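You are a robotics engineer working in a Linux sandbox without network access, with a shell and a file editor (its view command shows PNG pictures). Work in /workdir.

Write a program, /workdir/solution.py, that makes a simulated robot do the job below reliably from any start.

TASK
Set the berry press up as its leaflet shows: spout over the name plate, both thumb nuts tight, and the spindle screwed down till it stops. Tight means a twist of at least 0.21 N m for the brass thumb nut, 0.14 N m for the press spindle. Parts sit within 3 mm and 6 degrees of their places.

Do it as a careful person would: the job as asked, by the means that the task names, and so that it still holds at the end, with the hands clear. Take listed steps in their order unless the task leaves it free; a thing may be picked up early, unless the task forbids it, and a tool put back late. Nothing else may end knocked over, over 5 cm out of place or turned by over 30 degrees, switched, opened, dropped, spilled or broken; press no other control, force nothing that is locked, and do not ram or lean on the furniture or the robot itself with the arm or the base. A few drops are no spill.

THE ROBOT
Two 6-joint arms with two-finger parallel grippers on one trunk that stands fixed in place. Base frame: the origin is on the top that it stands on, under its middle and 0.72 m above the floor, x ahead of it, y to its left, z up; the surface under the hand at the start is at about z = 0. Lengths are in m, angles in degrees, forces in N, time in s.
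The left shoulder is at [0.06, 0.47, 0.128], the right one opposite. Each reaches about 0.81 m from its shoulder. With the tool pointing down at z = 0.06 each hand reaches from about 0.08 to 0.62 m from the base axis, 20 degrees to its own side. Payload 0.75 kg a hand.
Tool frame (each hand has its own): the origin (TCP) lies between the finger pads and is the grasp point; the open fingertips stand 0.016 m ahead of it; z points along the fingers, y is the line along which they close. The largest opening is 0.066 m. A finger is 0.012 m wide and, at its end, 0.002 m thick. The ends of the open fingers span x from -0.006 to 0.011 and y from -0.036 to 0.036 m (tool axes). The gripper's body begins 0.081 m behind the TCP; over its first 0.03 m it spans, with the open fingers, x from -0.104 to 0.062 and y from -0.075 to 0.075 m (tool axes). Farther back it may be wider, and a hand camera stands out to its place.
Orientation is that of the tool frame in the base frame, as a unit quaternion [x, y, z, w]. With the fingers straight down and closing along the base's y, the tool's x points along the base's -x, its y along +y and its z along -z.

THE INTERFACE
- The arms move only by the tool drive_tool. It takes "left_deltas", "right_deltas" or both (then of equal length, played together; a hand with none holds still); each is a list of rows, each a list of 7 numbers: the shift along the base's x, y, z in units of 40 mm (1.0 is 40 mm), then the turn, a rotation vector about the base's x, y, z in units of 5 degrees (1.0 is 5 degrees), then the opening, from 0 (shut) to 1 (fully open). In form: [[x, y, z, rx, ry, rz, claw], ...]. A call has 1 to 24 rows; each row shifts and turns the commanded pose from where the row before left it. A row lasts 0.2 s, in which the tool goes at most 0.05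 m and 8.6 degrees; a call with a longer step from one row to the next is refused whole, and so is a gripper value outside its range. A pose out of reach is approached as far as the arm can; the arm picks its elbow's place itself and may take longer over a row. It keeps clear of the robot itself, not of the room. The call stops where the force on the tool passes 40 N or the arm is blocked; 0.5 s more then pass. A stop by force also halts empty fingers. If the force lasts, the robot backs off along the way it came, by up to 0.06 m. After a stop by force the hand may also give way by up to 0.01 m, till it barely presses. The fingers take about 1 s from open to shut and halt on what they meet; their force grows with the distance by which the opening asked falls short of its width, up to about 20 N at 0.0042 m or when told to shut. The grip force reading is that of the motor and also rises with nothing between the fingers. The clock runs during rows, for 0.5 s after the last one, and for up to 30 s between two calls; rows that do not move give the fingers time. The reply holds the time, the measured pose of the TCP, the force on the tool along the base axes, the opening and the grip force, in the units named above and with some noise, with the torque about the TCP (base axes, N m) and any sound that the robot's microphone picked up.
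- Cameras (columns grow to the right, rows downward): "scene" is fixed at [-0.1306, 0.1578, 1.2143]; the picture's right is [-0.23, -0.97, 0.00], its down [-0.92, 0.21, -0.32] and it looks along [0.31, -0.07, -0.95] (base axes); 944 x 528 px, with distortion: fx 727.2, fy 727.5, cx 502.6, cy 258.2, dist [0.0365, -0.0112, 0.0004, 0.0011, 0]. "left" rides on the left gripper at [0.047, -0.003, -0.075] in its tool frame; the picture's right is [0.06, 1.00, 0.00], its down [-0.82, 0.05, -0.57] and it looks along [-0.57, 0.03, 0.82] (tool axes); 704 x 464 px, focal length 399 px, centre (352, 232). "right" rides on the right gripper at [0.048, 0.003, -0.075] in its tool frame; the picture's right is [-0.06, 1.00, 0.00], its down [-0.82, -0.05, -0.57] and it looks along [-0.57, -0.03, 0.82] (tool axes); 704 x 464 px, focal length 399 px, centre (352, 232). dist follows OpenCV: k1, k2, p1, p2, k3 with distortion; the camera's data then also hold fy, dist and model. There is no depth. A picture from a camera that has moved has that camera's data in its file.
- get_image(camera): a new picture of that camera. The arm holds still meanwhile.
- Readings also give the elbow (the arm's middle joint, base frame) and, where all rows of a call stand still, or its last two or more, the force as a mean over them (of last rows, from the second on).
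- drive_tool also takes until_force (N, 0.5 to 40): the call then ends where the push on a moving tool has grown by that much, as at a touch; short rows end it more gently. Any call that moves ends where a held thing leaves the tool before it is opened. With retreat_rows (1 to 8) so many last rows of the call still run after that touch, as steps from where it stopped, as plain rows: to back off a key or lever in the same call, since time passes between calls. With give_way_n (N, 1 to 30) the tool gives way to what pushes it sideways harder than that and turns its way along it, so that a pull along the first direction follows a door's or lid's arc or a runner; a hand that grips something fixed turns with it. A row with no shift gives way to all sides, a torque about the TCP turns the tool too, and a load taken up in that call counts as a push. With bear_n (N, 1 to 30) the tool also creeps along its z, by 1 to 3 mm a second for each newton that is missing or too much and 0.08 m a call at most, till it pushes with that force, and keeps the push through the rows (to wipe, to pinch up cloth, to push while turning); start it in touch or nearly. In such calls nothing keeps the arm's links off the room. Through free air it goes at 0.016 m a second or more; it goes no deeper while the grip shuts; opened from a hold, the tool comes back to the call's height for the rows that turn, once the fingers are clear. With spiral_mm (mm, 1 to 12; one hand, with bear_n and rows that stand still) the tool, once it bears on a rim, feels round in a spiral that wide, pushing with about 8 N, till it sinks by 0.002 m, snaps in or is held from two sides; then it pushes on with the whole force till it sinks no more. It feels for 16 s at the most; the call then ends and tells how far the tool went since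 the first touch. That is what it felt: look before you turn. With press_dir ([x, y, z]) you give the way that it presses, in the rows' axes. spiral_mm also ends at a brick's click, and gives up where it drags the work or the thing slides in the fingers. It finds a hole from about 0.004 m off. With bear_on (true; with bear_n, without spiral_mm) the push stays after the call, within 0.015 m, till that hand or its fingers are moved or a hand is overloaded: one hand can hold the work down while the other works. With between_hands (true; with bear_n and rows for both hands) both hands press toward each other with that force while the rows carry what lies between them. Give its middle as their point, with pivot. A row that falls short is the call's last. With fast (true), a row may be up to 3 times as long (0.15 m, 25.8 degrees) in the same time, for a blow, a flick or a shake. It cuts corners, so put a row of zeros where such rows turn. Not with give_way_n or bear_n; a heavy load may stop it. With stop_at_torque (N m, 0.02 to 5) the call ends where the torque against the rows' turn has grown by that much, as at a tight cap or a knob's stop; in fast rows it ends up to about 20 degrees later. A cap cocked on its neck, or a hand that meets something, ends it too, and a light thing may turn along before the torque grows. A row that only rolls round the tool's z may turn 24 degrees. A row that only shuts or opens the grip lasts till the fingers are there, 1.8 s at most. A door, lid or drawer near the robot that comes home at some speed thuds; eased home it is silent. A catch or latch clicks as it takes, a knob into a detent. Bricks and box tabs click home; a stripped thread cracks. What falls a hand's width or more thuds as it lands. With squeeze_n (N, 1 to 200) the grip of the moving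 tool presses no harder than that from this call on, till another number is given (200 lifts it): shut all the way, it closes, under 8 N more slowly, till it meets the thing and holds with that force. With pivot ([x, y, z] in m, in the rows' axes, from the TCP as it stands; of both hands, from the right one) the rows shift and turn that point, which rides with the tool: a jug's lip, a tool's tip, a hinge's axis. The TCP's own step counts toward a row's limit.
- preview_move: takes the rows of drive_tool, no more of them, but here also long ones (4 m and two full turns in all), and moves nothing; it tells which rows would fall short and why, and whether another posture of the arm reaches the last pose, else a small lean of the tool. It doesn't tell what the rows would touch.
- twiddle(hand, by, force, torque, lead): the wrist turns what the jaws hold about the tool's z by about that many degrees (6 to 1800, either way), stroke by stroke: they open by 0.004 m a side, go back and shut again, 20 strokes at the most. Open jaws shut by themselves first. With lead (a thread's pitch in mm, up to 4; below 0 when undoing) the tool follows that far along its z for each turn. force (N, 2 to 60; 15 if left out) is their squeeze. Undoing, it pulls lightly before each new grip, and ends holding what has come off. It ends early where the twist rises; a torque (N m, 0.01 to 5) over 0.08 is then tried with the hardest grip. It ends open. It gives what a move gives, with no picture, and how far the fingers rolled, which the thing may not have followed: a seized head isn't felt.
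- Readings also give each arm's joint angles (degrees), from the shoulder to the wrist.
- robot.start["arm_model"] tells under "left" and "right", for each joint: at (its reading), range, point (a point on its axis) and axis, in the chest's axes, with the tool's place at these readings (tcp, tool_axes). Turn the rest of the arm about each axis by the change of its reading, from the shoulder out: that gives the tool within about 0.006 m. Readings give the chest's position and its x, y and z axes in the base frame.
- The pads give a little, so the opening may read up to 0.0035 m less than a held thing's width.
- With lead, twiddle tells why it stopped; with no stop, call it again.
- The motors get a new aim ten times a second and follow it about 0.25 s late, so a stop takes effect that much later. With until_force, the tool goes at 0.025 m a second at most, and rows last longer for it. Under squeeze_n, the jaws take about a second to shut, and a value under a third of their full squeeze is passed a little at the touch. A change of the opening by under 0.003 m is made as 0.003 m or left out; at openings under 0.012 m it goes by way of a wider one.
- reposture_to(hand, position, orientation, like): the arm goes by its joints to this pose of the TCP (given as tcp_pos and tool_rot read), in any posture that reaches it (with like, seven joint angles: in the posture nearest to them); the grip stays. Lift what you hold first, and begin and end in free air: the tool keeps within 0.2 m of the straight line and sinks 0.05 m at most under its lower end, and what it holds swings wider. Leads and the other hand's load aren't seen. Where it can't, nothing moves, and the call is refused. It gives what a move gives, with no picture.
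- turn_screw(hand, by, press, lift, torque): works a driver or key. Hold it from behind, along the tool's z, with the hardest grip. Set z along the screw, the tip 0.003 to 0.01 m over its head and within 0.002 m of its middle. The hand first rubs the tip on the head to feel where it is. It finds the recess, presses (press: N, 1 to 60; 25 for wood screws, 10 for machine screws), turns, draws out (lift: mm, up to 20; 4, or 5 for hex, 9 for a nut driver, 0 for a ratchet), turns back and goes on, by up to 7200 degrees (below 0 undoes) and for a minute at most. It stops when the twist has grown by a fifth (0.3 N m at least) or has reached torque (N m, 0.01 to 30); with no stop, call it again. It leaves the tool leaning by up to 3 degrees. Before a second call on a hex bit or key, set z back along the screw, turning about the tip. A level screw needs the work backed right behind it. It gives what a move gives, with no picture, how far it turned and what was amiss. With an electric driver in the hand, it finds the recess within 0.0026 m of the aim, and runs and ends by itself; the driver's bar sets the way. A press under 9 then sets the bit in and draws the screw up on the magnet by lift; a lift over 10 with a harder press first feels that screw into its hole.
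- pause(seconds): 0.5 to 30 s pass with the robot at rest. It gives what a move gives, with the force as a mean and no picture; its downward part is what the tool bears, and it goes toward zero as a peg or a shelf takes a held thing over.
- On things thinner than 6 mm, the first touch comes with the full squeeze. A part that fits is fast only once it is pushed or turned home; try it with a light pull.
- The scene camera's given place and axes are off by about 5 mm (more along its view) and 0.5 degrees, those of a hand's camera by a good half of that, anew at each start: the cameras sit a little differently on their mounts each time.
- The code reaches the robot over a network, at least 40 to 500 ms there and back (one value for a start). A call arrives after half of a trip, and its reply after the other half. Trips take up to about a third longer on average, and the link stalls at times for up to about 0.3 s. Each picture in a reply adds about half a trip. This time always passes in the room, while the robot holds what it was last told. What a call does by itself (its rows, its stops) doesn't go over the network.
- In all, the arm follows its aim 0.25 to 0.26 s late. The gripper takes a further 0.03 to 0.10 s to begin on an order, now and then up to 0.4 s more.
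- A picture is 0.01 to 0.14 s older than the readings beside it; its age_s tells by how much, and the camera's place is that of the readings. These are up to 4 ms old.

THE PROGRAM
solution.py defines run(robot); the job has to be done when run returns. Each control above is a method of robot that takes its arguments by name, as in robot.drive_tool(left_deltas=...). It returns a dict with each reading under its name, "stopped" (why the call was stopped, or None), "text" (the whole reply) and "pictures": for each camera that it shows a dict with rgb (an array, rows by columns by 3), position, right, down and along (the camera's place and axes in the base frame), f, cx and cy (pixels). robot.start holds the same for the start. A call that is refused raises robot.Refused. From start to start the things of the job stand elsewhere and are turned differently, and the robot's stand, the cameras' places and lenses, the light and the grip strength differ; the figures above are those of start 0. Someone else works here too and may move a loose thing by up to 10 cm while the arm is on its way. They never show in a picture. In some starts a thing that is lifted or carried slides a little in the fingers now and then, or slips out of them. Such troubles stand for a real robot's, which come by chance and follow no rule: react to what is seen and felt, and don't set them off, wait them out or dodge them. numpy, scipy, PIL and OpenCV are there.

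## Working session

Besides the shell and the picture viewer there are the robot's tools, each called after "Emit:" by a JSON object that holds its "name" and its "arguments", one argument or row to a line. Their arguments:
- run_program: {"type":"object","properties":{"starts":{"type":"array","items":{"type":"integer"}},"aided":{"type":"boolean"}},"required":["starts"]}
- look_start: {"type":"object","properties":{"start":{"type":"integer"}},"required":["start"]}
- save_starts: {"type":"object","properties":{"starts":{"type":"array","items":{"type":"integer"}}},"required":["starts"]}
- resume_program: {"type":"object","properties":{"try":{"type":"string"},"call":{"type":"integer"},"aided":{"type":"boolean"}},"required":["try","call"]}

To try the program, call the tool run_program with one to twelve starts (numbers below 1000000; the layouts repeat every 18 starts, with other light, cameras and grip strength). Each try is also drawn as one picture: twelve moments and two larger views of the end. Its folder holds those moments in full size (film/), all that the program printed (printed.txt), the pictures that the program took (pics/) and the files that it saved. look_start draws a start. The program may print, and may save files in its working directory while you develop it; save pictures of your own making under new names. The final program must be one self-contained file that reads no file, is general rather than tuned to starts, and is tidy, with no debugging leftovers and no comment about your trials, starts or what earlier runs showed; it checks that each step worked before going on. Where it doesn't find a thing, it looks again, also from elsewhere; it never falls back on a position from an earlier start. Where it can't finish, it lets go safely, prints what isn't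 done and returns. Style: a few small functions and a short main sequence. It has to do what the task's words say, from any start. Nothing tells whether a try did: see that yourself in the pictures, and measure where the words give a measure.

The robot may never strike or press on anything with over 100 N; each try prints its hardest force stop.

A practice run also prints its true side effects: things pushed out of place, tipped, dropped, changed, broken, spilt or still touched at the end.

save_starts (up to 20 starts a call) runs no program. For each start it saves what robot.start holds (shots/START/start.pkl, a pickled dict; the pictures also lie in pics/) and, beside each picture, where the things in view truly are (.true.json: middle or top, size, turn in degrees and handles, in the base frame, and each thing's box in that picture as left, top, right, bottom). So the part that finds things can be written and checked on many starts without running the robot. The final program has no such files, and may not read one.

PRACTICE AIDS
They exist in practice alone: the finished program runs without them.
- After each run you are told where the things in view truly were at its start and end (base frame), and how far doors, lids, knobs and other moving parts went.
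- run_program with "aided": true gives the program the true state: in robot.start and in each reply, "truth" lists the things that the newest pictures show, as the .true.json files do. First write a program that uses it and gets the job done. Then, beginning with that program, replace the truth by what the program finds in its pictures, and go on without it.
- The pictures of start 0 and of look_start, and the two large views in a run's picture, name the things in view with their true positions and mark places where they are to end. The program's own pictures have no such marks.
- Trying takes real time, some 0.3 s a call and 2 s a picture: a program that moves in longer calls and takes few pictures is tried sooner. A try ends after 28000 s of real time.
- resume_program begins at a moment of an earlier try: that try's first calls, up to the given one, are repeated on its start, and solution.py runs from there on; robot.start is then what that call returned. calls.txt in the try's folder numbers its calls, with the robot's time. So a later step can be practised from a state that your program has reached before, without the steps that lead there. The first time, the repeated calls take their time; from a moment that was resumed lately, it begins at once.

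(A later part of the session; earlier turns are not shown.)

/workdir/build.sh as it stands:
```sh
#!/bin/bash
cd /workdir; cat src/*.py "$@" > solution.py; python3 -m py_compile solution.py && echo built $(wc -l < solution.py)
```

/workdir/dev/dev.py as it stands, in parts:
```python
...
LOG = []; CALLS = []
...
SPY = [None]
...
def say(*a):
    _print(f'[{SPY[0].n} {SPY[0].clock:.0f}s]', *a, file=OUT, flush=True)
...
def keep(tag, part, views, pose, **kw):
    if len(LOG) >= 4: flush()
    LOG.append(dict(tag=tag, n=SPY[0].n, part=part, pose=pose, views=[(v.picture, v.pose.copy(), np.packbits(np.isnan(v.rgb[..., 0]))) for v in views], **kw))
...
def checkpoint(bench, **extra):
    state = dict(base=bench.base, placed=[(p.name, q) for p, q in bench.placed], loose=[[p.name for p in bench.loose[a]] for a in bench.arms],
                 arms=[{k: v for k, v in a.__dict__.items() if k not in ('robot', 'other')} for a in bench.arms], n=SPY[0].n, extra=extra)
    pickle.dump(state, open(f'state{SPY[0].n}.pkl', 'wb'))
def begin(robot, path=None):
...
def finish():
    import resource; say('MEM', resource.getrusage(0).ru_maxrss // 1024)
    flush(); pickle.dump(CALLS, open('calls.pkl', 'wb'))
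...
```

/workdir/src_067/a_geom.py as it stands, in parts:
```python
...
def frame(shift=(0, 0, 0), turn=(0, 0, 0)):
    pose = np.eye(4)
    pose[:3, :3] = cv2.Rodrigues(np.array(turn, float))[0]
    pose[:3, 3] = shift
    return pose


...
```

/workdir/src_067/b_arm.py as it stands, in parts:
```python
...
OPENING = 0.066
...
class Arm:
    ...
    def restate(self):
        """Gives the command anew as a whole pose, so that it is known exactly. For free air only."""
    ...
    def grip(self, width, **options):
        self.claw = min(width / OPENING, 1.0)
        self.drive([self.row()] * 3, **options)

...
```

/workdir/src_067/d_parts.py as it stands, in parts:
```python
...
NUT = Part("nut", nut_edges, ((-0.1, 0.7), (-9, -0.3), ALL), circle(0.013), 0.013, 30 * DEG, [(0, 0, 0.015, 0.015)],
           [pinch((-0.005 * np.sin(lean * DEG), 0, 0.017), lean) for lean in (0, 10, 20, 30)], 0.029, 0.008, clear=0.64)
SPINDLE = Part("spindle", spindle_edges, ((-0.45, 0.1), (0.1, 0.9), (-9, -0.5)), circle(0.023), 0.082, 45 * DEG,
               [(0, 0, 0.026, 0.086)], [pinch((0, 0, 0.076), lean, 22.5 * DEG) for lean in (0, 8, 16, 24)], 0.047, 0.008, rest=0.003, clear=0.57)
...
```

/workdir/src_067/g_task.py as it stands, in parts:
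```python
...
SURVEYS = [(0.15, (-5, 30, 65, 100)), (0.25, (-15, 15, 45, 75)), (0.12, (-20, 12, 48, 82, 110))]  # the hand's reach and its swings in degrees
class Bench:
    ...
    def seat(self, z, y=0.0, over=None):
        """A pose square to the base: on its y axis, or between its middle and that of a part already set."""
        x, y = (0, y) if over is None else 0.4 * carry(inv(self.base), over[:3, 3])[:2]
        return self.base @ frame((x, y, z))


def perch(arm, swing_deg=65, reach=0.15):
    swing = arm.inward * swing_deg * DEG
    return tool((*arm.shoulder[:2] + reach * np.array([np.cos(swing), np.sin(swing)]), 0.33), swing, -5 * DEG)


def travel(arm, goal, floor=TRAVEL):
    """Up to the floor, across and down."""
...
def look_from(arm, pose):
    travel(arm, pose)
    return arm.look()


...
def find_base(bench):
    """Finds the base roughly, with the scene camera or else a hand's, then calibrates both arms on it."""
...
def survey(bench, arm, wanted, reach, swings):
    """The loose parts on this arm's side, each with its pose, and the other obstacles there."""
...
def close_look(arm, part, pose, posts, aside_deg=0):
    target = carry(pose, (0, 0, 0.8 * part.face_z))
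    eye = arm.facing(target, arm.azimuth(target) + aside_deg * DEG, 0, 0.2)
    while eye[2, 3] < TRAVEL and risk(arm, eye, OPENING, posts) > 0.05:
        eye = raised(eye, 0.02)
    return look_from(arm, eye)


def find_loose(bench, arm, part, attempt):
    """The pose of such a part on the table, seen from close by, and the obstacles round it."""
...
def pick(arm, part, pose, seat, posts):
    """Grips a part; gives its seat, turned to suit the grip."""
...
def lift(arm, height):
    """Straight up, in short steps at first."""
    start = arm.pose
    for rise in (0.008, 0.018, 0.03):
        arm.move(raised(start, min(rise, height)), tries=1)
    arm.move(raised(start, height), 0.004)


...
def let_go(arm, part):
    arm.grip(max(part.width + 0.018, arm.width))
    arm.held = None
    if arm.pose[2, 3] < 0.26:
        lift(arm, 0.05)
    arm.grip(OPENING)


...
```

View /workdir/runs/067_start131/film.png

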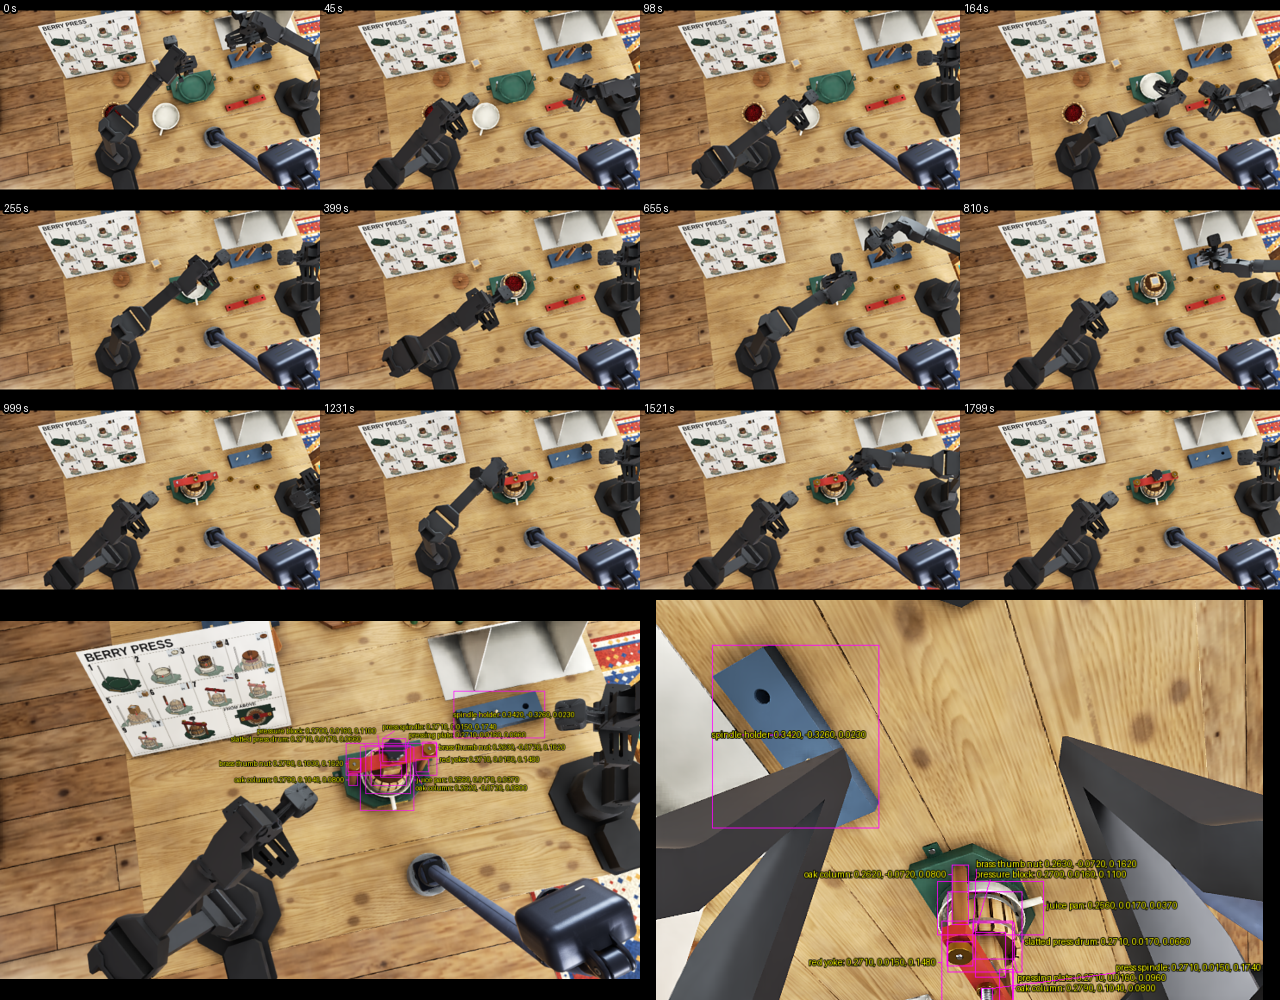

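```bash
cd /workdir && for r in 033 036 040 055 062 064 066 067; do grep -h "PRINT" runs/${r}_start*/dev.txt; done | sed -E 's/.*PRINT //' | cut -c1-80 | sort | uniq -c | sort -rn; ls -d runs/0{33,36,40,55,62,64,66,67}_start* | wc -l; grep -l "left the tool" runs/0{33,36,40,55,62,64,66,67}_start*/dev.txt | while read f; do echo $(echo $f | cut -d/ -f2) $(grep -A2 "left the tool" $f | grep -oE "row [0-9]+|thud|the [a-z]+ slipped" | tr '\n' ' '); done
```

```text
     13 Trying again: the nut is no longer where it was seen.
     10 Trying again: the nut slipped out of the fingers.
      7 Trying again: the block was not found.
      6 Trying again: the plate was not found.
      5 Not tight: nut, nut, spindle
      4 Trying again: the yoke is not under the hand.
      4 Trying again: the plate slipped out of the fingers.
      4 Trying again: the pan is not under the hand.
      4 Trying again: the nut is not under the hand.
      4 Trying again: the drum slipped out of the fingers.
      4 Trying again: the column was not found.
      4 Trying again: the column does not go home.
      4 Trying again: the block is no longer where it was seen.
      3 Trying again: the pan slipped out of the fingers.
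      3 Trying again: the drum is no longer where it was seen.
      3 Stopped: the nut could not be set.
      2 Trying again: the spindle slipped out of the fingers.
      2 Trying again: the plate is not under the hand.
      2 Trying again: the drum was not found.
      2 Trying again: the block slipped out of the fingers.
      2 Not tight: nut, spindle
      2 Not set: nut, spindle
      1 Trying again: the yoke slipped out of the fingers.
      1 Trying again: the spindle was not found.
      1 Trying again: the right arm was stopped: stopped in row 8 (right hand): the held
      1 Trying again: the right arm was stopped: stopped in row 4 (right hand): the held
      1 Trying again: the right arm was stopped: stopped in row 1 (right hand): the held
      1 Trying again: the drum is not under the hand.
      1 Trying again: the block is not under the hand.
      1 Stopped: the plate could not be set.
      1 Stopped: the left arm does not reach that far.
      1 Stopped: the column could not be set.
      1 Stopped: the block could not be set.
      1 Not set: plate, block, column, column, yoke, nut, nut, spindle
      1 Not set: pan, drum, plate, block, column, column, yoke, nut, nut, spindle
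      1 Not set: nut, nut, spindle
      1 Not set: column, column, yoke, nut, nut, spindle
      1 Not set: block, column, column, yoke, nut, nut, spindle
86
033_start22 row 9 the pan slipped row 8 thud the pan slipped
033_start24 row 7 thud the block slipped
036_start28 row 1 the nut slipped
036_start31 row 1 the nut slipped
036_start34 row 5 the spindle slipped
040_start57 row 8 thud the pan slipped
040_start59 row 6 the drum slipped row 8 thud the nut slipped
040_start66 row 5 the nut slipped row 2 the nut slipped
055_start65 row 8 thud the block slipped
055_start67 row 1 the nut slipped row 8 thud the nut slipped row 1 row 1 row 4 thud row 4 row 8 thud row 8
055_start77 row 14 thud the drum slipped
062_start85 row 1 the nut slipped
064_start93 row 1 the nut slipped
064_start96 row 6 the yoke slipped
064_start97 row 8 thud the plate slipped row 7 thud the nut slipped
064_start99 row 1 the spindle slipped
067_start131 row 9 thud the drum slipped row 8 thud the plate slipped row 1 the plate slipped row 1 the plate slipped
067_start139 row 4 the drum slipped
```

```bash
cd /workdir && cat src/c_vision.py; sed -n 1,119p src/d_parts.py
```

```text
# ---------------------------------------------------------------- pictures

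def camera_pose(picture):
    axes = np.c_[picture["right"], picture["down"], picture["along"]]
    return frame(picture["position"], Rotation.from_matrix(axes).as_rotvec())


class View:
    """A picture with its camera's pose. Colours are relative to the table's wood, hidden pixels are NaN."""

    def __init__(self, picture, pose=None):
        self.picture = picture
        self.pose = camera_pose(picture) if pose is None else pose
        self.posts = np.zeros((0, 4))  # upright cylinders that block the view: x, y, radius, top
        rgb = picture["rgb"].astype(np.float32) + 4
        some = rgb[::4, ::4].reshape(-1, 3)
        red, green, blue = some.T
        woody = (red > 90) & (green > 0.68 * red) & (green < 0.97 * red) & (blue < 0.82 * green) & (blue > 0.35 * green)
        self.rgb = rgb / np.median(some[woody] if woody.sum() > 100 else some, axis=0)

    def project(self, points, pose=None):
        pose, picture = self.pose if pose is None else pose, self.picture
        local = (points - pose[:3, 3]) @ pose[:3, :3]
        flat = local[..., :2] / np.maximum(local[..., 2:], 0.004)
        if picture.get("dist") is not None:
            square = np.minimum((flat ** 2).sum(-1, keepdims=True), 1)
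            flat = flat * (1 + picture["dist"][0] * square + picture["dist"][1] * square ** 2)
        return flat * picture["f"] + (picture["cx"] - 0.5, picture["cy"] - 0.5)

    def hide(self, hulls):
        mask = np.zeros(self.rgb.shape[:2], np.uint8)
        for hull in hulls:
            cv2.fillConvexPoly(mask, cv2.convexHull(self.project(hull).round().astype(np.int32)), 1)
        self.rgb = np.where(cv2.dilate(mask, np.ones((5, 5)))[..., None], np.float32("nan"), self.rgb)
        return self

    def hide_thing(self, edges, pose):
        return self.hide([carry(pose, edges(carry(inv(pose), self.pose[:3, 3]))[:, :3])])

    def screened(self, points):
        """Which points lie behind a post."""
        ray = self.pose[:3, 3] - points
        ray /= norm(ray[:, :2], axis=1, keepdims=True)
        toward = self.posts[:, :2] - points[:, None, :2]
        along = (toward * ray[:, None, :2]).sum(-1)
        half = np.sqrt(np.maximum(self.posts[:, 2] ** 2 - (toward ** 2).sum(-1) + along ** 2, 0))
        height = points[:, 2:] + np.maximum(along - half, 0.012) * ray[:, 2:]
        return ((half > 0) & (along + half > 0.012) & (height < self.posts[:, 3])).any(1)

    def sample(self, pixels):
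        u, v = np.clip(pixels, -9, 9999).astype(np.float32).transpose(2, 0, 1)
        return cv2.remap(self.rgb, u, v, cv2.INTER_LINEAR, borderValue=(np.nan,) * 3)


# An edge is a row of nine: its point, its direction, and the colour weights in which the side to its
# left, as the camera sees it, is higher. Weights of zero stand for any change of colour.
ANY, LIGHT, DARK = (0, 0, 0), (0.35, 0.35, 0.35), (-0.35, -0.35, -0.35)
GREEN, GREY, RED = (-1, 1, 0), (-0.6, 0, 0.6), (1, -1, 0)
WHITE, BROWN = (0, 0, 0.7), (1.5, -1.9, 0)


def line(start, end, count, colour=ANY):
    along = np.subtract(end, start)
    points = start + np.outer((np.arange(count) + 0.5) / count, along)
    return np.c_[points, np.tile([*along / norm(along), *colour], (count, 1))]


def arc(radius, z, count, colour=ANY, middle=0.0, half=np.pi, centre=(0, 0)):
    a = middle + half * ((2 * np.arange(count) + 1) / count - 1)
    return np.c_[centre[0] + radius * np.cos(a), centre[1] + radius * np.sin(a), np.full(count, z),
                 -np.sin(a), np.cos(a), np.tile([0, *colour], (count, 1))]


def bearing(eye, centre=(0, 0)):
    return np.arctan2(eye[1] - centre[1], eye[0] - centre[0])


def near_arc(radius, z, eye, count, colour=ANY, half=1.2):
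    return arc(radius, z, count, colour, bearing(eye), half)


def far_arc(radius, z, eye, count, colour=ANY, half=1.6):
    return arc(radius, z, count, colour, bearing(eye) + np.pi, half)


def flanks(radius, low, high, eye, count, colour=ANY, centre=(0, 0)):
    """The two outlines of an upright cylinder."""
    half = np.arccos(min(radius / norm(eye[:2] - centre), 1))
    right, left = (centre + radius * np.array([np.cos(a), np.sin(a)]) for a in bearing(eye, centre) + np.array([half, -half]))
    return np.r_[line((*right, low), (*right, high), count, colour), line((*left, high), (*left, low), count, colour)]


def prism(outline, low, high, eye, spacing, colour=ANY, inner=False):
    """The outline of an upright prism; with inner, also the top edges of the faces toward the eye."""
    edges = []
    for a, b in zip(outline, np.roll(outline, -1, axis=0)):
        count = int(norm(b - a) / spacing) + 1
        seen = (b[1] - a[1]) * (eye[0] - a[0]) > (b[0] - a[0]) * (eye[1] - a[1])
        edges.append(line((*a, low if seen else high), (*b, low if seen else high), count, colour))
        if seen and inner:
            edges.append(line((*a, high), (*b, high), count))
    return np.vstack(edges)


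def contrast(view, pose, edges, reach):
    """Each edge's pixel and normal, and the strength of its colour step at offsets along that normal."""
    pixels = view.project(carry(pose, edges[:, :3]))
    along = view.project(carry(pose, edges[:, :3] + 1e-4 * edges[:, 3:6])) - pixels
    along /= norm(along, axis=1, keepdims=True) + 1e-12
    normals = np.c_[-along[:, 1], along[:, 0]]
    offsets = np.arange(-reach - 2.5, reach + 2.6, 0.5)
    across = pixels[:, None] + offsets[:, None] * normals[:, None]
    profile = np.mean([view.sample(across + k * along[:, None]) for k in (-1, 0, 1)], axis=0)
    fall = -gaussian_filter1d(profile, 1.6, axis=1, order=1, truncate=3)[:, 5:-5]
    level = 0.4 + 0.6 * gaussian_filter1d(profile.mean(-1), 1.6, axis=1, truncate=3)[:, 5:-5]
    strength = np.where(edges[:, 6:].any(1)[:, None], (fall * edges[:, None, 6:]).sum(-1), 0.5 * norm(fall, axis=-1))
    strength[view.screened(carry(pose, edges[:, :3]))] = np.nan
    return pixels, normals, offsets[5:-5], strength / level


def match(view, pose, edges, reach):
    """The edges found within reach (pixels): their model points, pixels and normals, and how many were in sight."""
    pixels, normals, offsets, strength = contrast(view, pose, edges, reach)
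    in_sight = np.isfinite(strength[:, abs(offsets) < 1.1]).all(1)
    before, here, after = strength[:, :-2], strength[:, 1:-1], strength[:, 2:]
    peaks = np.where((here >= before) & (here > after), np.minimum(here, 0.06 + 0.1 * here), 0)
    best = np.arange(len(edges)), np.argmax(peaks * np.exp(-0.7 * (offsets[1:-1] / reach) ** 2), axis=1)
    found = in_sight & (peaks[best] > 0.008)
    before, here, after = before[best][found], here[best][found], after[best][found]
    shift = offsets[1:-1][best[1]][found] + 0.25 * (after - before) / (2 * here - before - after)
    return edges[found, :3], pixels[found] + shift[:, None] * normals[found], normals[found], in_sight.sum()


def misfit(view, pose, matched, camera=None):
    points, pixels, normals, _ = matched
    return ((view.project(carry(pose, points), camera) - pixels) * normals).sum(1)


# ---------------------------------------------------------------- the kit
# Each part's frame stands at the middle of its foot. The base's x points away from the name plate.

BASE_OUTLINE = np.array([(0.075, -0.109), (0.075, 0.109), (-0.03, 0.109), (-0.075, 0.05), (-0.075, -0.05), (-0.03, -0.109)])
BASE_TOP, ROD_TOP, ROD_Y, ROD_RADIUS = 0.0215, 0.168, 0.088, 0.0039
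ON_RIM = frame((-0.01, 0, 0.014), (0, 90 * DEG, 0))  # a nut that stands on its rim, its top toward x


def rod_edges(eye):
    return np.vstack([edges for rod in ((0, ROD_Y), (0, -ROD_Y)) for edges in (
        flanks(ROD_RADIUS, ROD_TOP - 0.014, ROD_TOP - 0.003, eye, 6, GREY, rod),
        arc(0.003, ROD_TOP, 4, GREY, bearing(eye, rod) + np.pi, 0.5, rod))])


def slab_edges(eye):
    outline = prism(BASE_OUTLINE, 0, BASE_TOP, eye, 0.007, GREEN)
    name_plate = (outline[:, 0] < -0.074) & (outline[:, 2] == 0)
    return outline[~name_plate]


def base_edges(eye):
    return np.r_[slab_edges(eye), near_arc(0.0716, 0.028, eye, 16, LIGHT), rod_edges(eye)]


def pan_edges(eye):
    root, mouth = np.array([(-0.074, 0, 0.0177), (-0.096, 0, 0.0177)])
    side = np.cross(mouth - root, eye - root)
    side *= 0.0054 / norm(side)
    spout = np.r_[line(root + side, mouth + side, 12, WHITE), line(mouth - side, root - side, 12, WHITE)]
    lugs = [line(*carry(lug, [(0.054, side * 0.006, 0.0093), (0.0578, side * 0.006, 0.0135)][::-side]), 3, np.multiply(1.5, LIGHT))
            for lug in map(spin, np.arange(30, 360, 60) * DEG) if lug[:2, 0] @ eye[:2] < 0.6 * eye[2] for side in (-1, 1)]
    return np.vstack([arc(0.0669, 0.027, 48, WHITE), near_arc(0.0617, 0.0024, eye, 20, WHITE, 0.9), spout, *lugs])


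def drum_edges(eye):
    edges = [near_arc(0.0525, z, eye, 12, np.multiply(side, GREY), 1.0) for z, side in ((0.0673, -1), (0.0593, 1), (0.0145, -1))]
    for slat in map(spin, np.arange(16) * 22.5 * DEG):
        ahead = slat[:2, 0] @ (eye[:2] - 0.05 * slat[:2, 0]) / norm(eye - (0, 0, 0.05))
        edges.append(line(*carry(slat, [(0.0449, -0.006, 0.075), (0.0449, 0.006, 0.075)]), 2, DARK))
        for side in (-1, 1):
            edges.append(line(*carry(slat, [(0.046, side * 0.0078, 0.075), (0.05, side * 0.0078, 0.075)][::-side]), 1, LIGHT))
            if ahead > 0.4:
                edges.append(line(*carry(slat, [(0.051, side * 0.0078, 0.025), (0.051, side * 0.0078, 0.056)][::side]), 3, LIGHT))
    return np.vstack(edges)


def plate_edges(eye):
    disc = np.r_[far_arc(0.0434, 0.0102, eye, 30, BROWN), near_arc(0.0434, 0, eye, 20), near_arc(0.0434, 0.0102, eye, 16, LIGHT, 1.0)]
    knob = np.r_[near_arc(0.0109, 0.0102, eye, 6, DARK, 1.0), flanks(0.0109, 0.013, 0.03, eye, 5),
                 near_arc(0.009, 0.0342, eye, 16, np.multiply(1.5, LIGHT), 1.6), far_arc(0.009, 0.0342, eye, 6, ANY, 0.9)]
    return np.r_[disc, knob]


def block_edges(eye):
    steel, wood = oblong(0.014, 0.014), oblong(0.021, 0.021)
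    return np.r_[prism(steel, 0.04, 0.04, eye, 0.003, GREY), prism(wood, 0, 0.0392, eye, 0.005, inner=True)]


def cube_edges(eye):
    """The outline of the block whichever face is up."""
    return prism(oblong(0.0205, 0.0205), 0, 0.0415, eye, 0.005, inner=True)


def block_end_edges(eye):
    """The steel face on the block's top or the socket in its foot; seen edge on, they hardly count."""
    edges = prism(oblong(0.014, 0.014), 0.04, 0.04, eye, 0.003, GREY) if eye[2] > 0.02 else arc(0.0115, 0, 40, LIGHT)
    return edges if abs(eye[2] - 0.02) > 0.25 * norm(eye) else edges[:1]


def column_edges(eye):
    return np.r_[flanks(0.0098, 0.004, 0.108, eye, 18), near_arc(0.0098, 0.0003, eye, 10, ANY, 1.1),
                 arc(0.0044, 0.112, 14 * (eye[2] > 0.14), DARK), far_arc(0.0095, 0.112, eye, 8 * (eye[2] > 0.12), ANY, 1.2)]


def yoke_edges(eye):
    holes = [arc(0.0046, 0.016, 12, DARK, centre=(0, y)) for y in (-ROD_Y, ROD_Y)]
    return np.vstack([prism(oblong(0.015, 0.104), 0, 0.016, eye, 0.007, RED, inner=True), *holes])


def nut_edges(eye):
    face = prism(circle(0.0144, 12, 15 * DEG), 0.015, 0.015, eye, 0.0027, DARK)
    return np.r_[prism(circle(0.015, 12, 15 * DEG), 0.0054, 0.0142, eye, 0.0027), arc(0.0043, 0.015, 16),
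                 face[face[:, :2] @ eye[:2] > 0.004 * norm(eye[:2])]]


def boss_edges(eye):
    """What shows on top of a nut only if it lies upside down."""
    return arc(0.0075, 0.015, 24)


def upturned_nut_edges(eye):
    return np.r_[prism(circle(0.0146, 12, 15 * DEG), 0.0008, 0.0096, eye, 0.0027), arc(0.0043, 0.015, 16), boss_edges(eye)]


def rolled_nut_edges(eye):
    eye = carry(inv(ON_RIM), eye)
    bore, boss = arc(0.0043, 0.015, 20), np.r_[near_arc(0.0075, 0.0003, eye, 14), flanks(0.0075, 0.0005, 0.004, eye, 3)]
    edges = np.r_[near_arc(0.0146, 0.0054, eye, 14), near_arc(0.0146, 0.0146, eye, 14), flanks(0.0148, 0.006, 0.014, eye, 6),
                  bore if eye[2] > 0.5 * norm(eye) else boss]
    return np.c_[carry(ON_RIM, edges[:, :3]), edges[:, 3:6] @ ON_RIM[:3, :3].T, edges[:, 6:]]


def spindle_edges(eye):
    steep = eye[2] > 0.08 + 0.8 * norm(eye[:2])
    knob = np.vstack([near_arc(0.0239, 0.0705, eye, 20, DARK, 1.1), far_arc(0.0239, 0.0825, eye, 20 * steep, DARK, 1.1),
                      *(arc(0.0239, 0.0825, 7 * steep, DARK, bearing(eye) + side, 0.35) for side in (-1.6, 1.6))])
    outward = knob[:, :2] / norm(knob[:, :2], axis=1, keepdims=True)
    lobe = 8 * np.arctan2(outward[:, 1:], outward[:, :1])
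    knob[:, :2] += 0.0015 * np.cos(lobe) * outward
    knob[:, 3:5] -= 0.5 * np.sin(lobe) * outward
    return knob if steep else np.r_[knob, flanks(0.0247, 0.072, 0.081, eye, 6, DARK), flanks(0.0067, 0.006, 0.058, eye, 24)]


# A tint gives the ranges of red over green, blue over green, and green, as logarithms relative to the wood.
ALL = (-9, 9)
BASE_GREEN, HOLDER_BLUE = ((-9, -0.35), (-9, 0.48), ALL), ((-9, -0.24), (0.42, 9), (-1.2, 0))
PAPER = ((-0.35, 0), (0.22, 0.7), (-0.4, 9))
```

```bash
cd /workdir && cat dev/rim.py; echo ------; cat dev/drop.py; echo -----; grep -h -i "spindle" runs/039_start*/dev.txt | grep -iE "drop|truth|fell|DROP" | cut -c1-250 | head -20; cat tmp/lib.py | head -60; ls runs/067_start140/state* runs/067_start141/state* runs/067_start137/state*
```

```text
def run(robot):
    bench, _ = begin(robot, max(__import__('glob').glob('/workdir/runs/064_start93/state7*.pkl')))
    try:
        arm = bench.right
        for a in bench.arms: a.note(robot.start); a.restate()
        for k in range(7):
            try:
                pose, posts = find_loose(bench, arm, ROLLED_NUT, k)
                say('FOUND', mm(pose), [(t['centre'], t['yaw'], t['tilt']) for t in SPY[0].truth if 'nut' in t['name'] and t['centre'][2] < .1])
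                restand(arm, ROLLED_NUT, pose, frame((*pose[:2, 3], 0), (0, 0, heading(pose) + 45 * DEG)), posts)
            except Trouble as t:
                say('PRINT', t); let_go(arm, NUT)
        fasten(bench, arm, ROD_THREAD, bench.seat(0.16, -ROD_Y), 0.1524)
    finally:
        finish()
------
def run(robot):
    bench, _ = begin(robot)
    rng = np.random.default_rng(int(abs(robot.start['pictures']['scene']['position'][0]) * 1e5))
    try:
        find_base(bench)
        for arm, parts in ((bench.right, (NUT, YOKE, COLUMN, SPINDLE, NUT, COLUMN)), (bench.left, (BLOCK, PLATE, DRUM))):
            for part in parts:
                try:
                    arm.restate()
                    pose, posts = find_loose(bench, arm, part, 0)
                    pick(arm, part, pose, bench.seat(0.1), posts)
                    h = rng.uniform(0.035, 0.15)
                    lift(arm, h)
                    arm.grip(arm.width + 0.008); arm.grip(OPENING)
                    say('DROPPED', part.name, round(h, 3))
                except Trouble as t:
                    say('TROUBLE', t)
                travel(arm, perch(arm))
            for k in (0, 1):
                T = {}
                look = arm.look
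                def spy():
                    v = look()
                    for t in SPY[0].truth: T[t['name'], tuple(np.round(t['centre'], 2))] = t
                    return v
                arm.look = spy; survey(bench, arm, *SURVEYS[k]); del arm.look
                LOG[-1]['truth'] = list(T.values()); LOG[-1]['side'] = arm.side
                if k: say('TRUTH', *[f"{t['name'].split()[-1]} {t['centre']} tilt {t['tilt']};" for t in T.values() if t['name'].split()[-1] in PARTS])
            travel(arm, perch(arm))
        checkpoint(bench)
    finally:
        finish()
-----
[146 281s] DROPPED spindle 0.038
[219 414s] TRUTH pan [0.144, 0.212, 0.013] tilt 0; block [0.385, 0.245, 0.02] tilt 0; yoke [0.182, -0.282, 0.012] tilt 0; column [0.405, -0.23, 0.082] tilt 0; column [0.404, -0.29, 0.082] tilt 0; spindle [0.401, -0.374, 0.047] tilt 0; nut [0.393, -0.
[318 599s] TRUTH pan [0.144, 0.212, 0.013] tilt 0; drum [0.232, 0.474, 0.038] tilt 0; plate [0.358, 0.349, 0.018] tilt 0; block [0.385, 0.261, 0.021] tilt 90; yoke [0.182, -0.282, 0.012] tilt 0; column [0.405, -0.23, 0.082] tilt 0; column [0.404, -0.
[147 231s] DROPPED spindle 0.093
[220 343s] TRUTH pan [0.107, 0.227, 0.013] tilt 0; drum [0.234, 0.434, 0.038] tilt 0; plate [0.372, 0.339, 0.018] tilt 0; block [0.37, 0.22, 0.02] tilt 0; yoke [0.113, -0.177, 0.012] tilt 0; column [0.365, -0.193, 0.082] tilt 0; column [0.37, -0.253,
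[319 486s] TRUTH pan [0.107, 0.227, 0.013] tilt 0; drum [0.251, 0.452, 0.038] tilt 0; plate [0.37, 0.339, 0.018] tilt 0; block [0.368, 0.218, 0.02] tilt 0; yoke [0.113, -0.177, 0.012] tilt 0; column [0.365, -0.193, 0.082] tilt 0; column [0.37, -0.253
[145 275s] DROPPED spindle 0.134
[216 403s] TRUTH pan [0.125, 0.211, 0.013] tilt 0; drum [0.277, 0.366, 0.038] tilt 0; plate [0.377, 0.256, 0.018] tilt 0; block [0.396, 0.085, 0.02] tilt 0; yoke [0.01, -0.251, 0.012] tilt 0; column [0.259, -0.241, 0.082] tilt 0; column [0.232, -0.29
[318 593s] TRUTH pan [0.125, 0.211, 0.013] tilt 0; drum [0.321, 0.354, 0.038] tilt 0; plate [0.373, 0.262, 0.018] tilt 0; block [0.39, 0.106, 0.02] tilt 0; yoke [0.01, -0.251, 0.012] tilt 0; column [0.259, -0.241, 0.082] tilt 0; column [0.232, -0.295
[150 235s] DROPPED spindle 0.071
[222 345s] TRUTH pan [0.177, 0.124, 0.013] tilt 0; drum [0.301, 0.391, 0.038] tilt 0; plate [0.444, 0.274, 0.018] tilt 0; block [0.413, 0.131, 0.02] tilt 0; yoke [0.094, -0.166, 0.012] tilt 0; column [0.32, -0.255, 0.082] tilt 0; column [0.313, -0.31
[311 490s] TRUTH pan [0.177, 0.124, 0.013] tilt 0; drum [0.302, 0.399, 0.038] tilt 0; plate [0.447, 0.28, 0.018] tilt 0; block [0.413, 0.131, 0.02] tilt 0; yoke [0.094, -0.166, 0.012] tilt 0; column [0.32, -0.255, 0.082] tilt 0; column [0.313, -0.315
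[151 275s] DROPPED spindle 0.061
[228 413s] TRUTH pan [0.131, 0.238, 0.013] tilt 0; drum [0.228, 0.396, 0.038] tilt 0; plate [0.37, 0.37, 0.018] tilt 0; block [0.326, 0.144, 0.02] tilt 0; yoke [0.117, -0.186, 0.012] tilt 0; column [0.319, -0.28, 0.082] tilt 0; column [0.324, -0.34, 
[327 589s] TRUTH pan [0.131, 0.238, 0.013] tilt 0; drum [0.231, 0.413, 0.038] tilt 0; plate [0.369, 0.368, 0.018] tilt 0; block [0.324, 0.145, 0.02] tilt 0; yoke [0.117, -0.186, 0.012] tilt 0; column [0.319, -0.28, 0.082] tilt 0; column [0.324, -0.34
[134 234s] DROPPED spindle 0.103
[207 351s] TRUTH pan [0.149, 0.177, 0.013] tilt 0; drum [0.279, 0.394, 0.038] tilt 0; plate [0.4, 0.315, 0.018] tilt 0; block [0.359, 0.107, 0.02] tilt 0; yoke [0.032, -0.174, 0.012] tilt 0; column [0.31, -0.303, 0.082] tilt 0; column [0.302, -0.363,
[310 524s] TRUTH pan [0.149, 0.177, 0.013] tilt 0; drum [0.286, 0.409, 0.038] tilt 0; plate [0.399, 0.321, 0.018] tilt 0; block [0.378, 0.11, 0.02] tilt 0; yoke [0.032, -0.174, 0.012] tilt 0; column [0.31, -0.303, 0.082] tilt 0; column [0.302, -0.363
import sys,pickle,time; sys.path.insert(0,'/workdir')
import glob; exec("".join(open(f).read() for f in sorted(glob.glob("/workdir/src/*.py"))))
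np.set_printoptions(precision=4, suppress=True, linewidth=200)
class R: pass
def load(run):
    D=pickle.load(open(f'/workdir/runs/{run}/log.pkl','rb')); r=R(); r.start=D['start']
    arms={s:Arm(r,s) for s in ('left','right')}
    for s,a in arms.items(): a.offsets,a.mount,a.stand=(*D['cal'][s],np.eye(4))[:3]
    for e in D['log']:
        if 'pic' in e:
            a=arms[e['side']]; v=View(e['pic'],a.camera(e['pic'])); v.hide(carry(v.pose@inv(a.lens@a.mount),h) for h in finger_hulls(e['width'])); e['view']=v
    return D,arms
def crop(v,centre,half,size=400,pts=None,more=None,gamma=1):
    u=v.project(np.array(centre,float)); d=norm(np.array(centre)-v.pose[:3,3]); h=half/d*v.picture['f']; k=size/(2*h)
    sg=-1 if v.picture['rgb'].shape[1]==704 else 1
    M=np.array([[sg*k,0,size/2-sg*k*u[0]],[0,sg*k,size/2-sg*k*u[1]]])
    im=cv2.warpAffine(np.ascontiguousarray(v.picture['rgb'][...,::-1]),M,(size,size),flags=cv2.INTER_CUBIC)
    if gamma!=1: im=(255*(im/255.)**gamma).astype(np.uint8)
    if pts is not None:
        for q in v.project(pts): cv2.circle(im,tuple((16*(M@np.r_[q,1])).round().astype(int)),16,(255,0,255),-1,shift=4)
    if more is not None:
        for q in more: cv2.circle(im,tuple((16*(M@np.r_[q,1])).round().astype(int)),16,(255,255,0),-1,shift=4)
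    return im
def sheet(ims,cols,out='/workdir/tmp/m.png'):
    ims=list(ims)
    while len(ims)%cols: ims.append(ims[0]*0)
    cv2.imwrite(out,np.vstack([np.hstack(ims[i:i+cols]) for i in range(0,len(ims),cols)]))
def label(im,t):
    cv2.putText(im,t,(3,14),0,.45,(255,0,0),1,cv2.LINE_AA); return im
PARTS={p.name:p for p in (PAN,DRUM,PLATE,BLOCK,COLUMN,YOKE,NUT,SPINDLE)}
def log(run): return [e for f in sorted(glob.glob(f'/workdir/runs/{run}'+('' if '_' in run else '*')+'/log*.pkl')) for e in pickle.load(open(f,'rb'))]
def views_of(e):
    V=[]
    for pic,pose,m in e['views']:
        if pic['rgb'].ndim<3: pic['rgb']=cv2.imdecode(pic['rgb'],1)
        v=View(pic,pose); v.rgb[np.unpackbits(m).reshape(v.rgb.shape[:2])>0]=np.nan; V.append(v)
    return V
def mm(pose):
    t=twist(pose); return np.r_[t[:3]*1e3,t[3:]/DEG].round(1)
def shown(e,half=.1,size=460,mid=None):
    ims=[]; part=PARTS[e['part']]
    for v in views_of(e):
        P=carry(e['pose'],part.edges(carry(inv(e['pose']),v.pose[:3,3]))[:,:3]); more=None
        if 'base' in e: more=v.project(carry(e['base'],base_edges(carry(inv(e['base']),v.pose[:3,3]))[:,:3]))
        c=carry(e['pose'],(0,0,part.face_z/2 if mid is None else mid))
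        w=View(dict(v.picture,rgb=np.where(np.isnan(v.rgb),v.picture['rgb']*.6+[60,0,0],v.picture['rgb']).astype(np.uint8)),v.pose)
        ims.append(label(crop(w,c,half,size,P,more),f"{e['tag']} {e['n']}"))
    return ims
runs/067_start137/state100.pkl
runs/067_start137/state1025.pkl
runs/067_start137/state166.pkl
runs/067_start137/state230.pkl
runs/067_start137/state295.pkl
runs/067_start137/state369.pkl
runs/067_start137/state39.pkl
runs/067_start137/state441.pkl
runs/067_start137/state518.pkl
runs/067_start137/state579.pkl
runs/067_start137/state704.pkl
runs/067_start137/state765.pkl
runs/067_start137/state892.pkl
runs/067_start137/state953.pkl
runs/067_start140/state102.pkl
runs/067_start140/state168.pkl
runs/067_start140/state232.pkl
runs/067_start140/state297.pkl
runs/067_start140/state373.pkl
runs/067_start140/state39.pkl
runs/067_start140/state446.pkl
runs/067_start140/state521.pkl
runs/067_start140/state582.pkl
runs/067_start140/state675.pkl
runs/067_start140/state739.pkl
runs/067_start140/state830.pkl
runs/067_start140/state893.pkl
runs/067_start140/state967.pkl
runs/067_start141/state100.pkl
runs/067_start141/state166.pkl
runs/067_start141/state231.pkl
runs/067_start141/state306.pkl
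runs/067_start141/state377.pkl
runs/067_start141/state39.pkl
runs/067_start141/state449.pkl
runs/067_start141/state527.pkl
runs/067_start141/state588.pkl
runs/067_start141/state701.pkl
runs/067_start141/state762.pkl
runs/067_start141/state834.pkl
runs/067_start141/state898.pkl
runs/067_start141/state980.pkl
```

```bash
cd /workdir && cat > dev/drop2.py <<'E'
def spindle_truth():
    return [t for t in SPY[0].truth if 'press spindle' in t['name']]
def run(robot):
    bench, _ = begin(robot)
    rng = np.random.default_rng(int(abs(robot.start['pictures']['scene']['position'][0]) * 1e5))
    try:
        find_base(bench)
        arm, part, T = bench.right, SPINDLE, None
        for k in range(7):
            try:
                arm.restate()
                pose, posts = find_loose(bench, arm, part, k if T and T['tilt'] > 2 else 0)
                pick(arm, part, pose, bench.seat(0.1527), posts)
                h = rng.uniform(0.035, 0.17)
                lift(arm, h)
                arm.grip(arm.width + 0.008); arm.grip(OPENING); arm.held = None
                say('DROPPED', round(h, 3))
            except Trouble as t:
                say('TROUBLE', t); let_go(arm, part)
            T = None
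            for swing in (20, 60, -15):
                look_from(arm, perch(arm, swing))
                if spindle_truth(): T = spindle_truth()[0]; break
            say('TRUTH', T and (T['centre'], T['yaw'], T['tilt']), [(t['centre'], t['yaw']) for t in SPY[0].truth if 'holder' in t['name']])
            if not T or T['tilt'] > 30: break
        if T and T['tilt'] > 30:
            for k in range(3):
                found, posts = survey(bench, arm, part, *SURVEYS[k]); LOG[-1]['truth'] = T
            keep('lying', 'spindle', [close_look(arm, NUT, frame((*T['centre'][:2], 0.01)), posts, a) for a in (0, -40, 40)], frame(T['centre']), truth=T)
            travel(arm, perch(arm))
        checkpoint(bench)
    finally:
        finish()
E
./build.sh dev/dev.py dev/drop2.py
```

```text
built 1517
```

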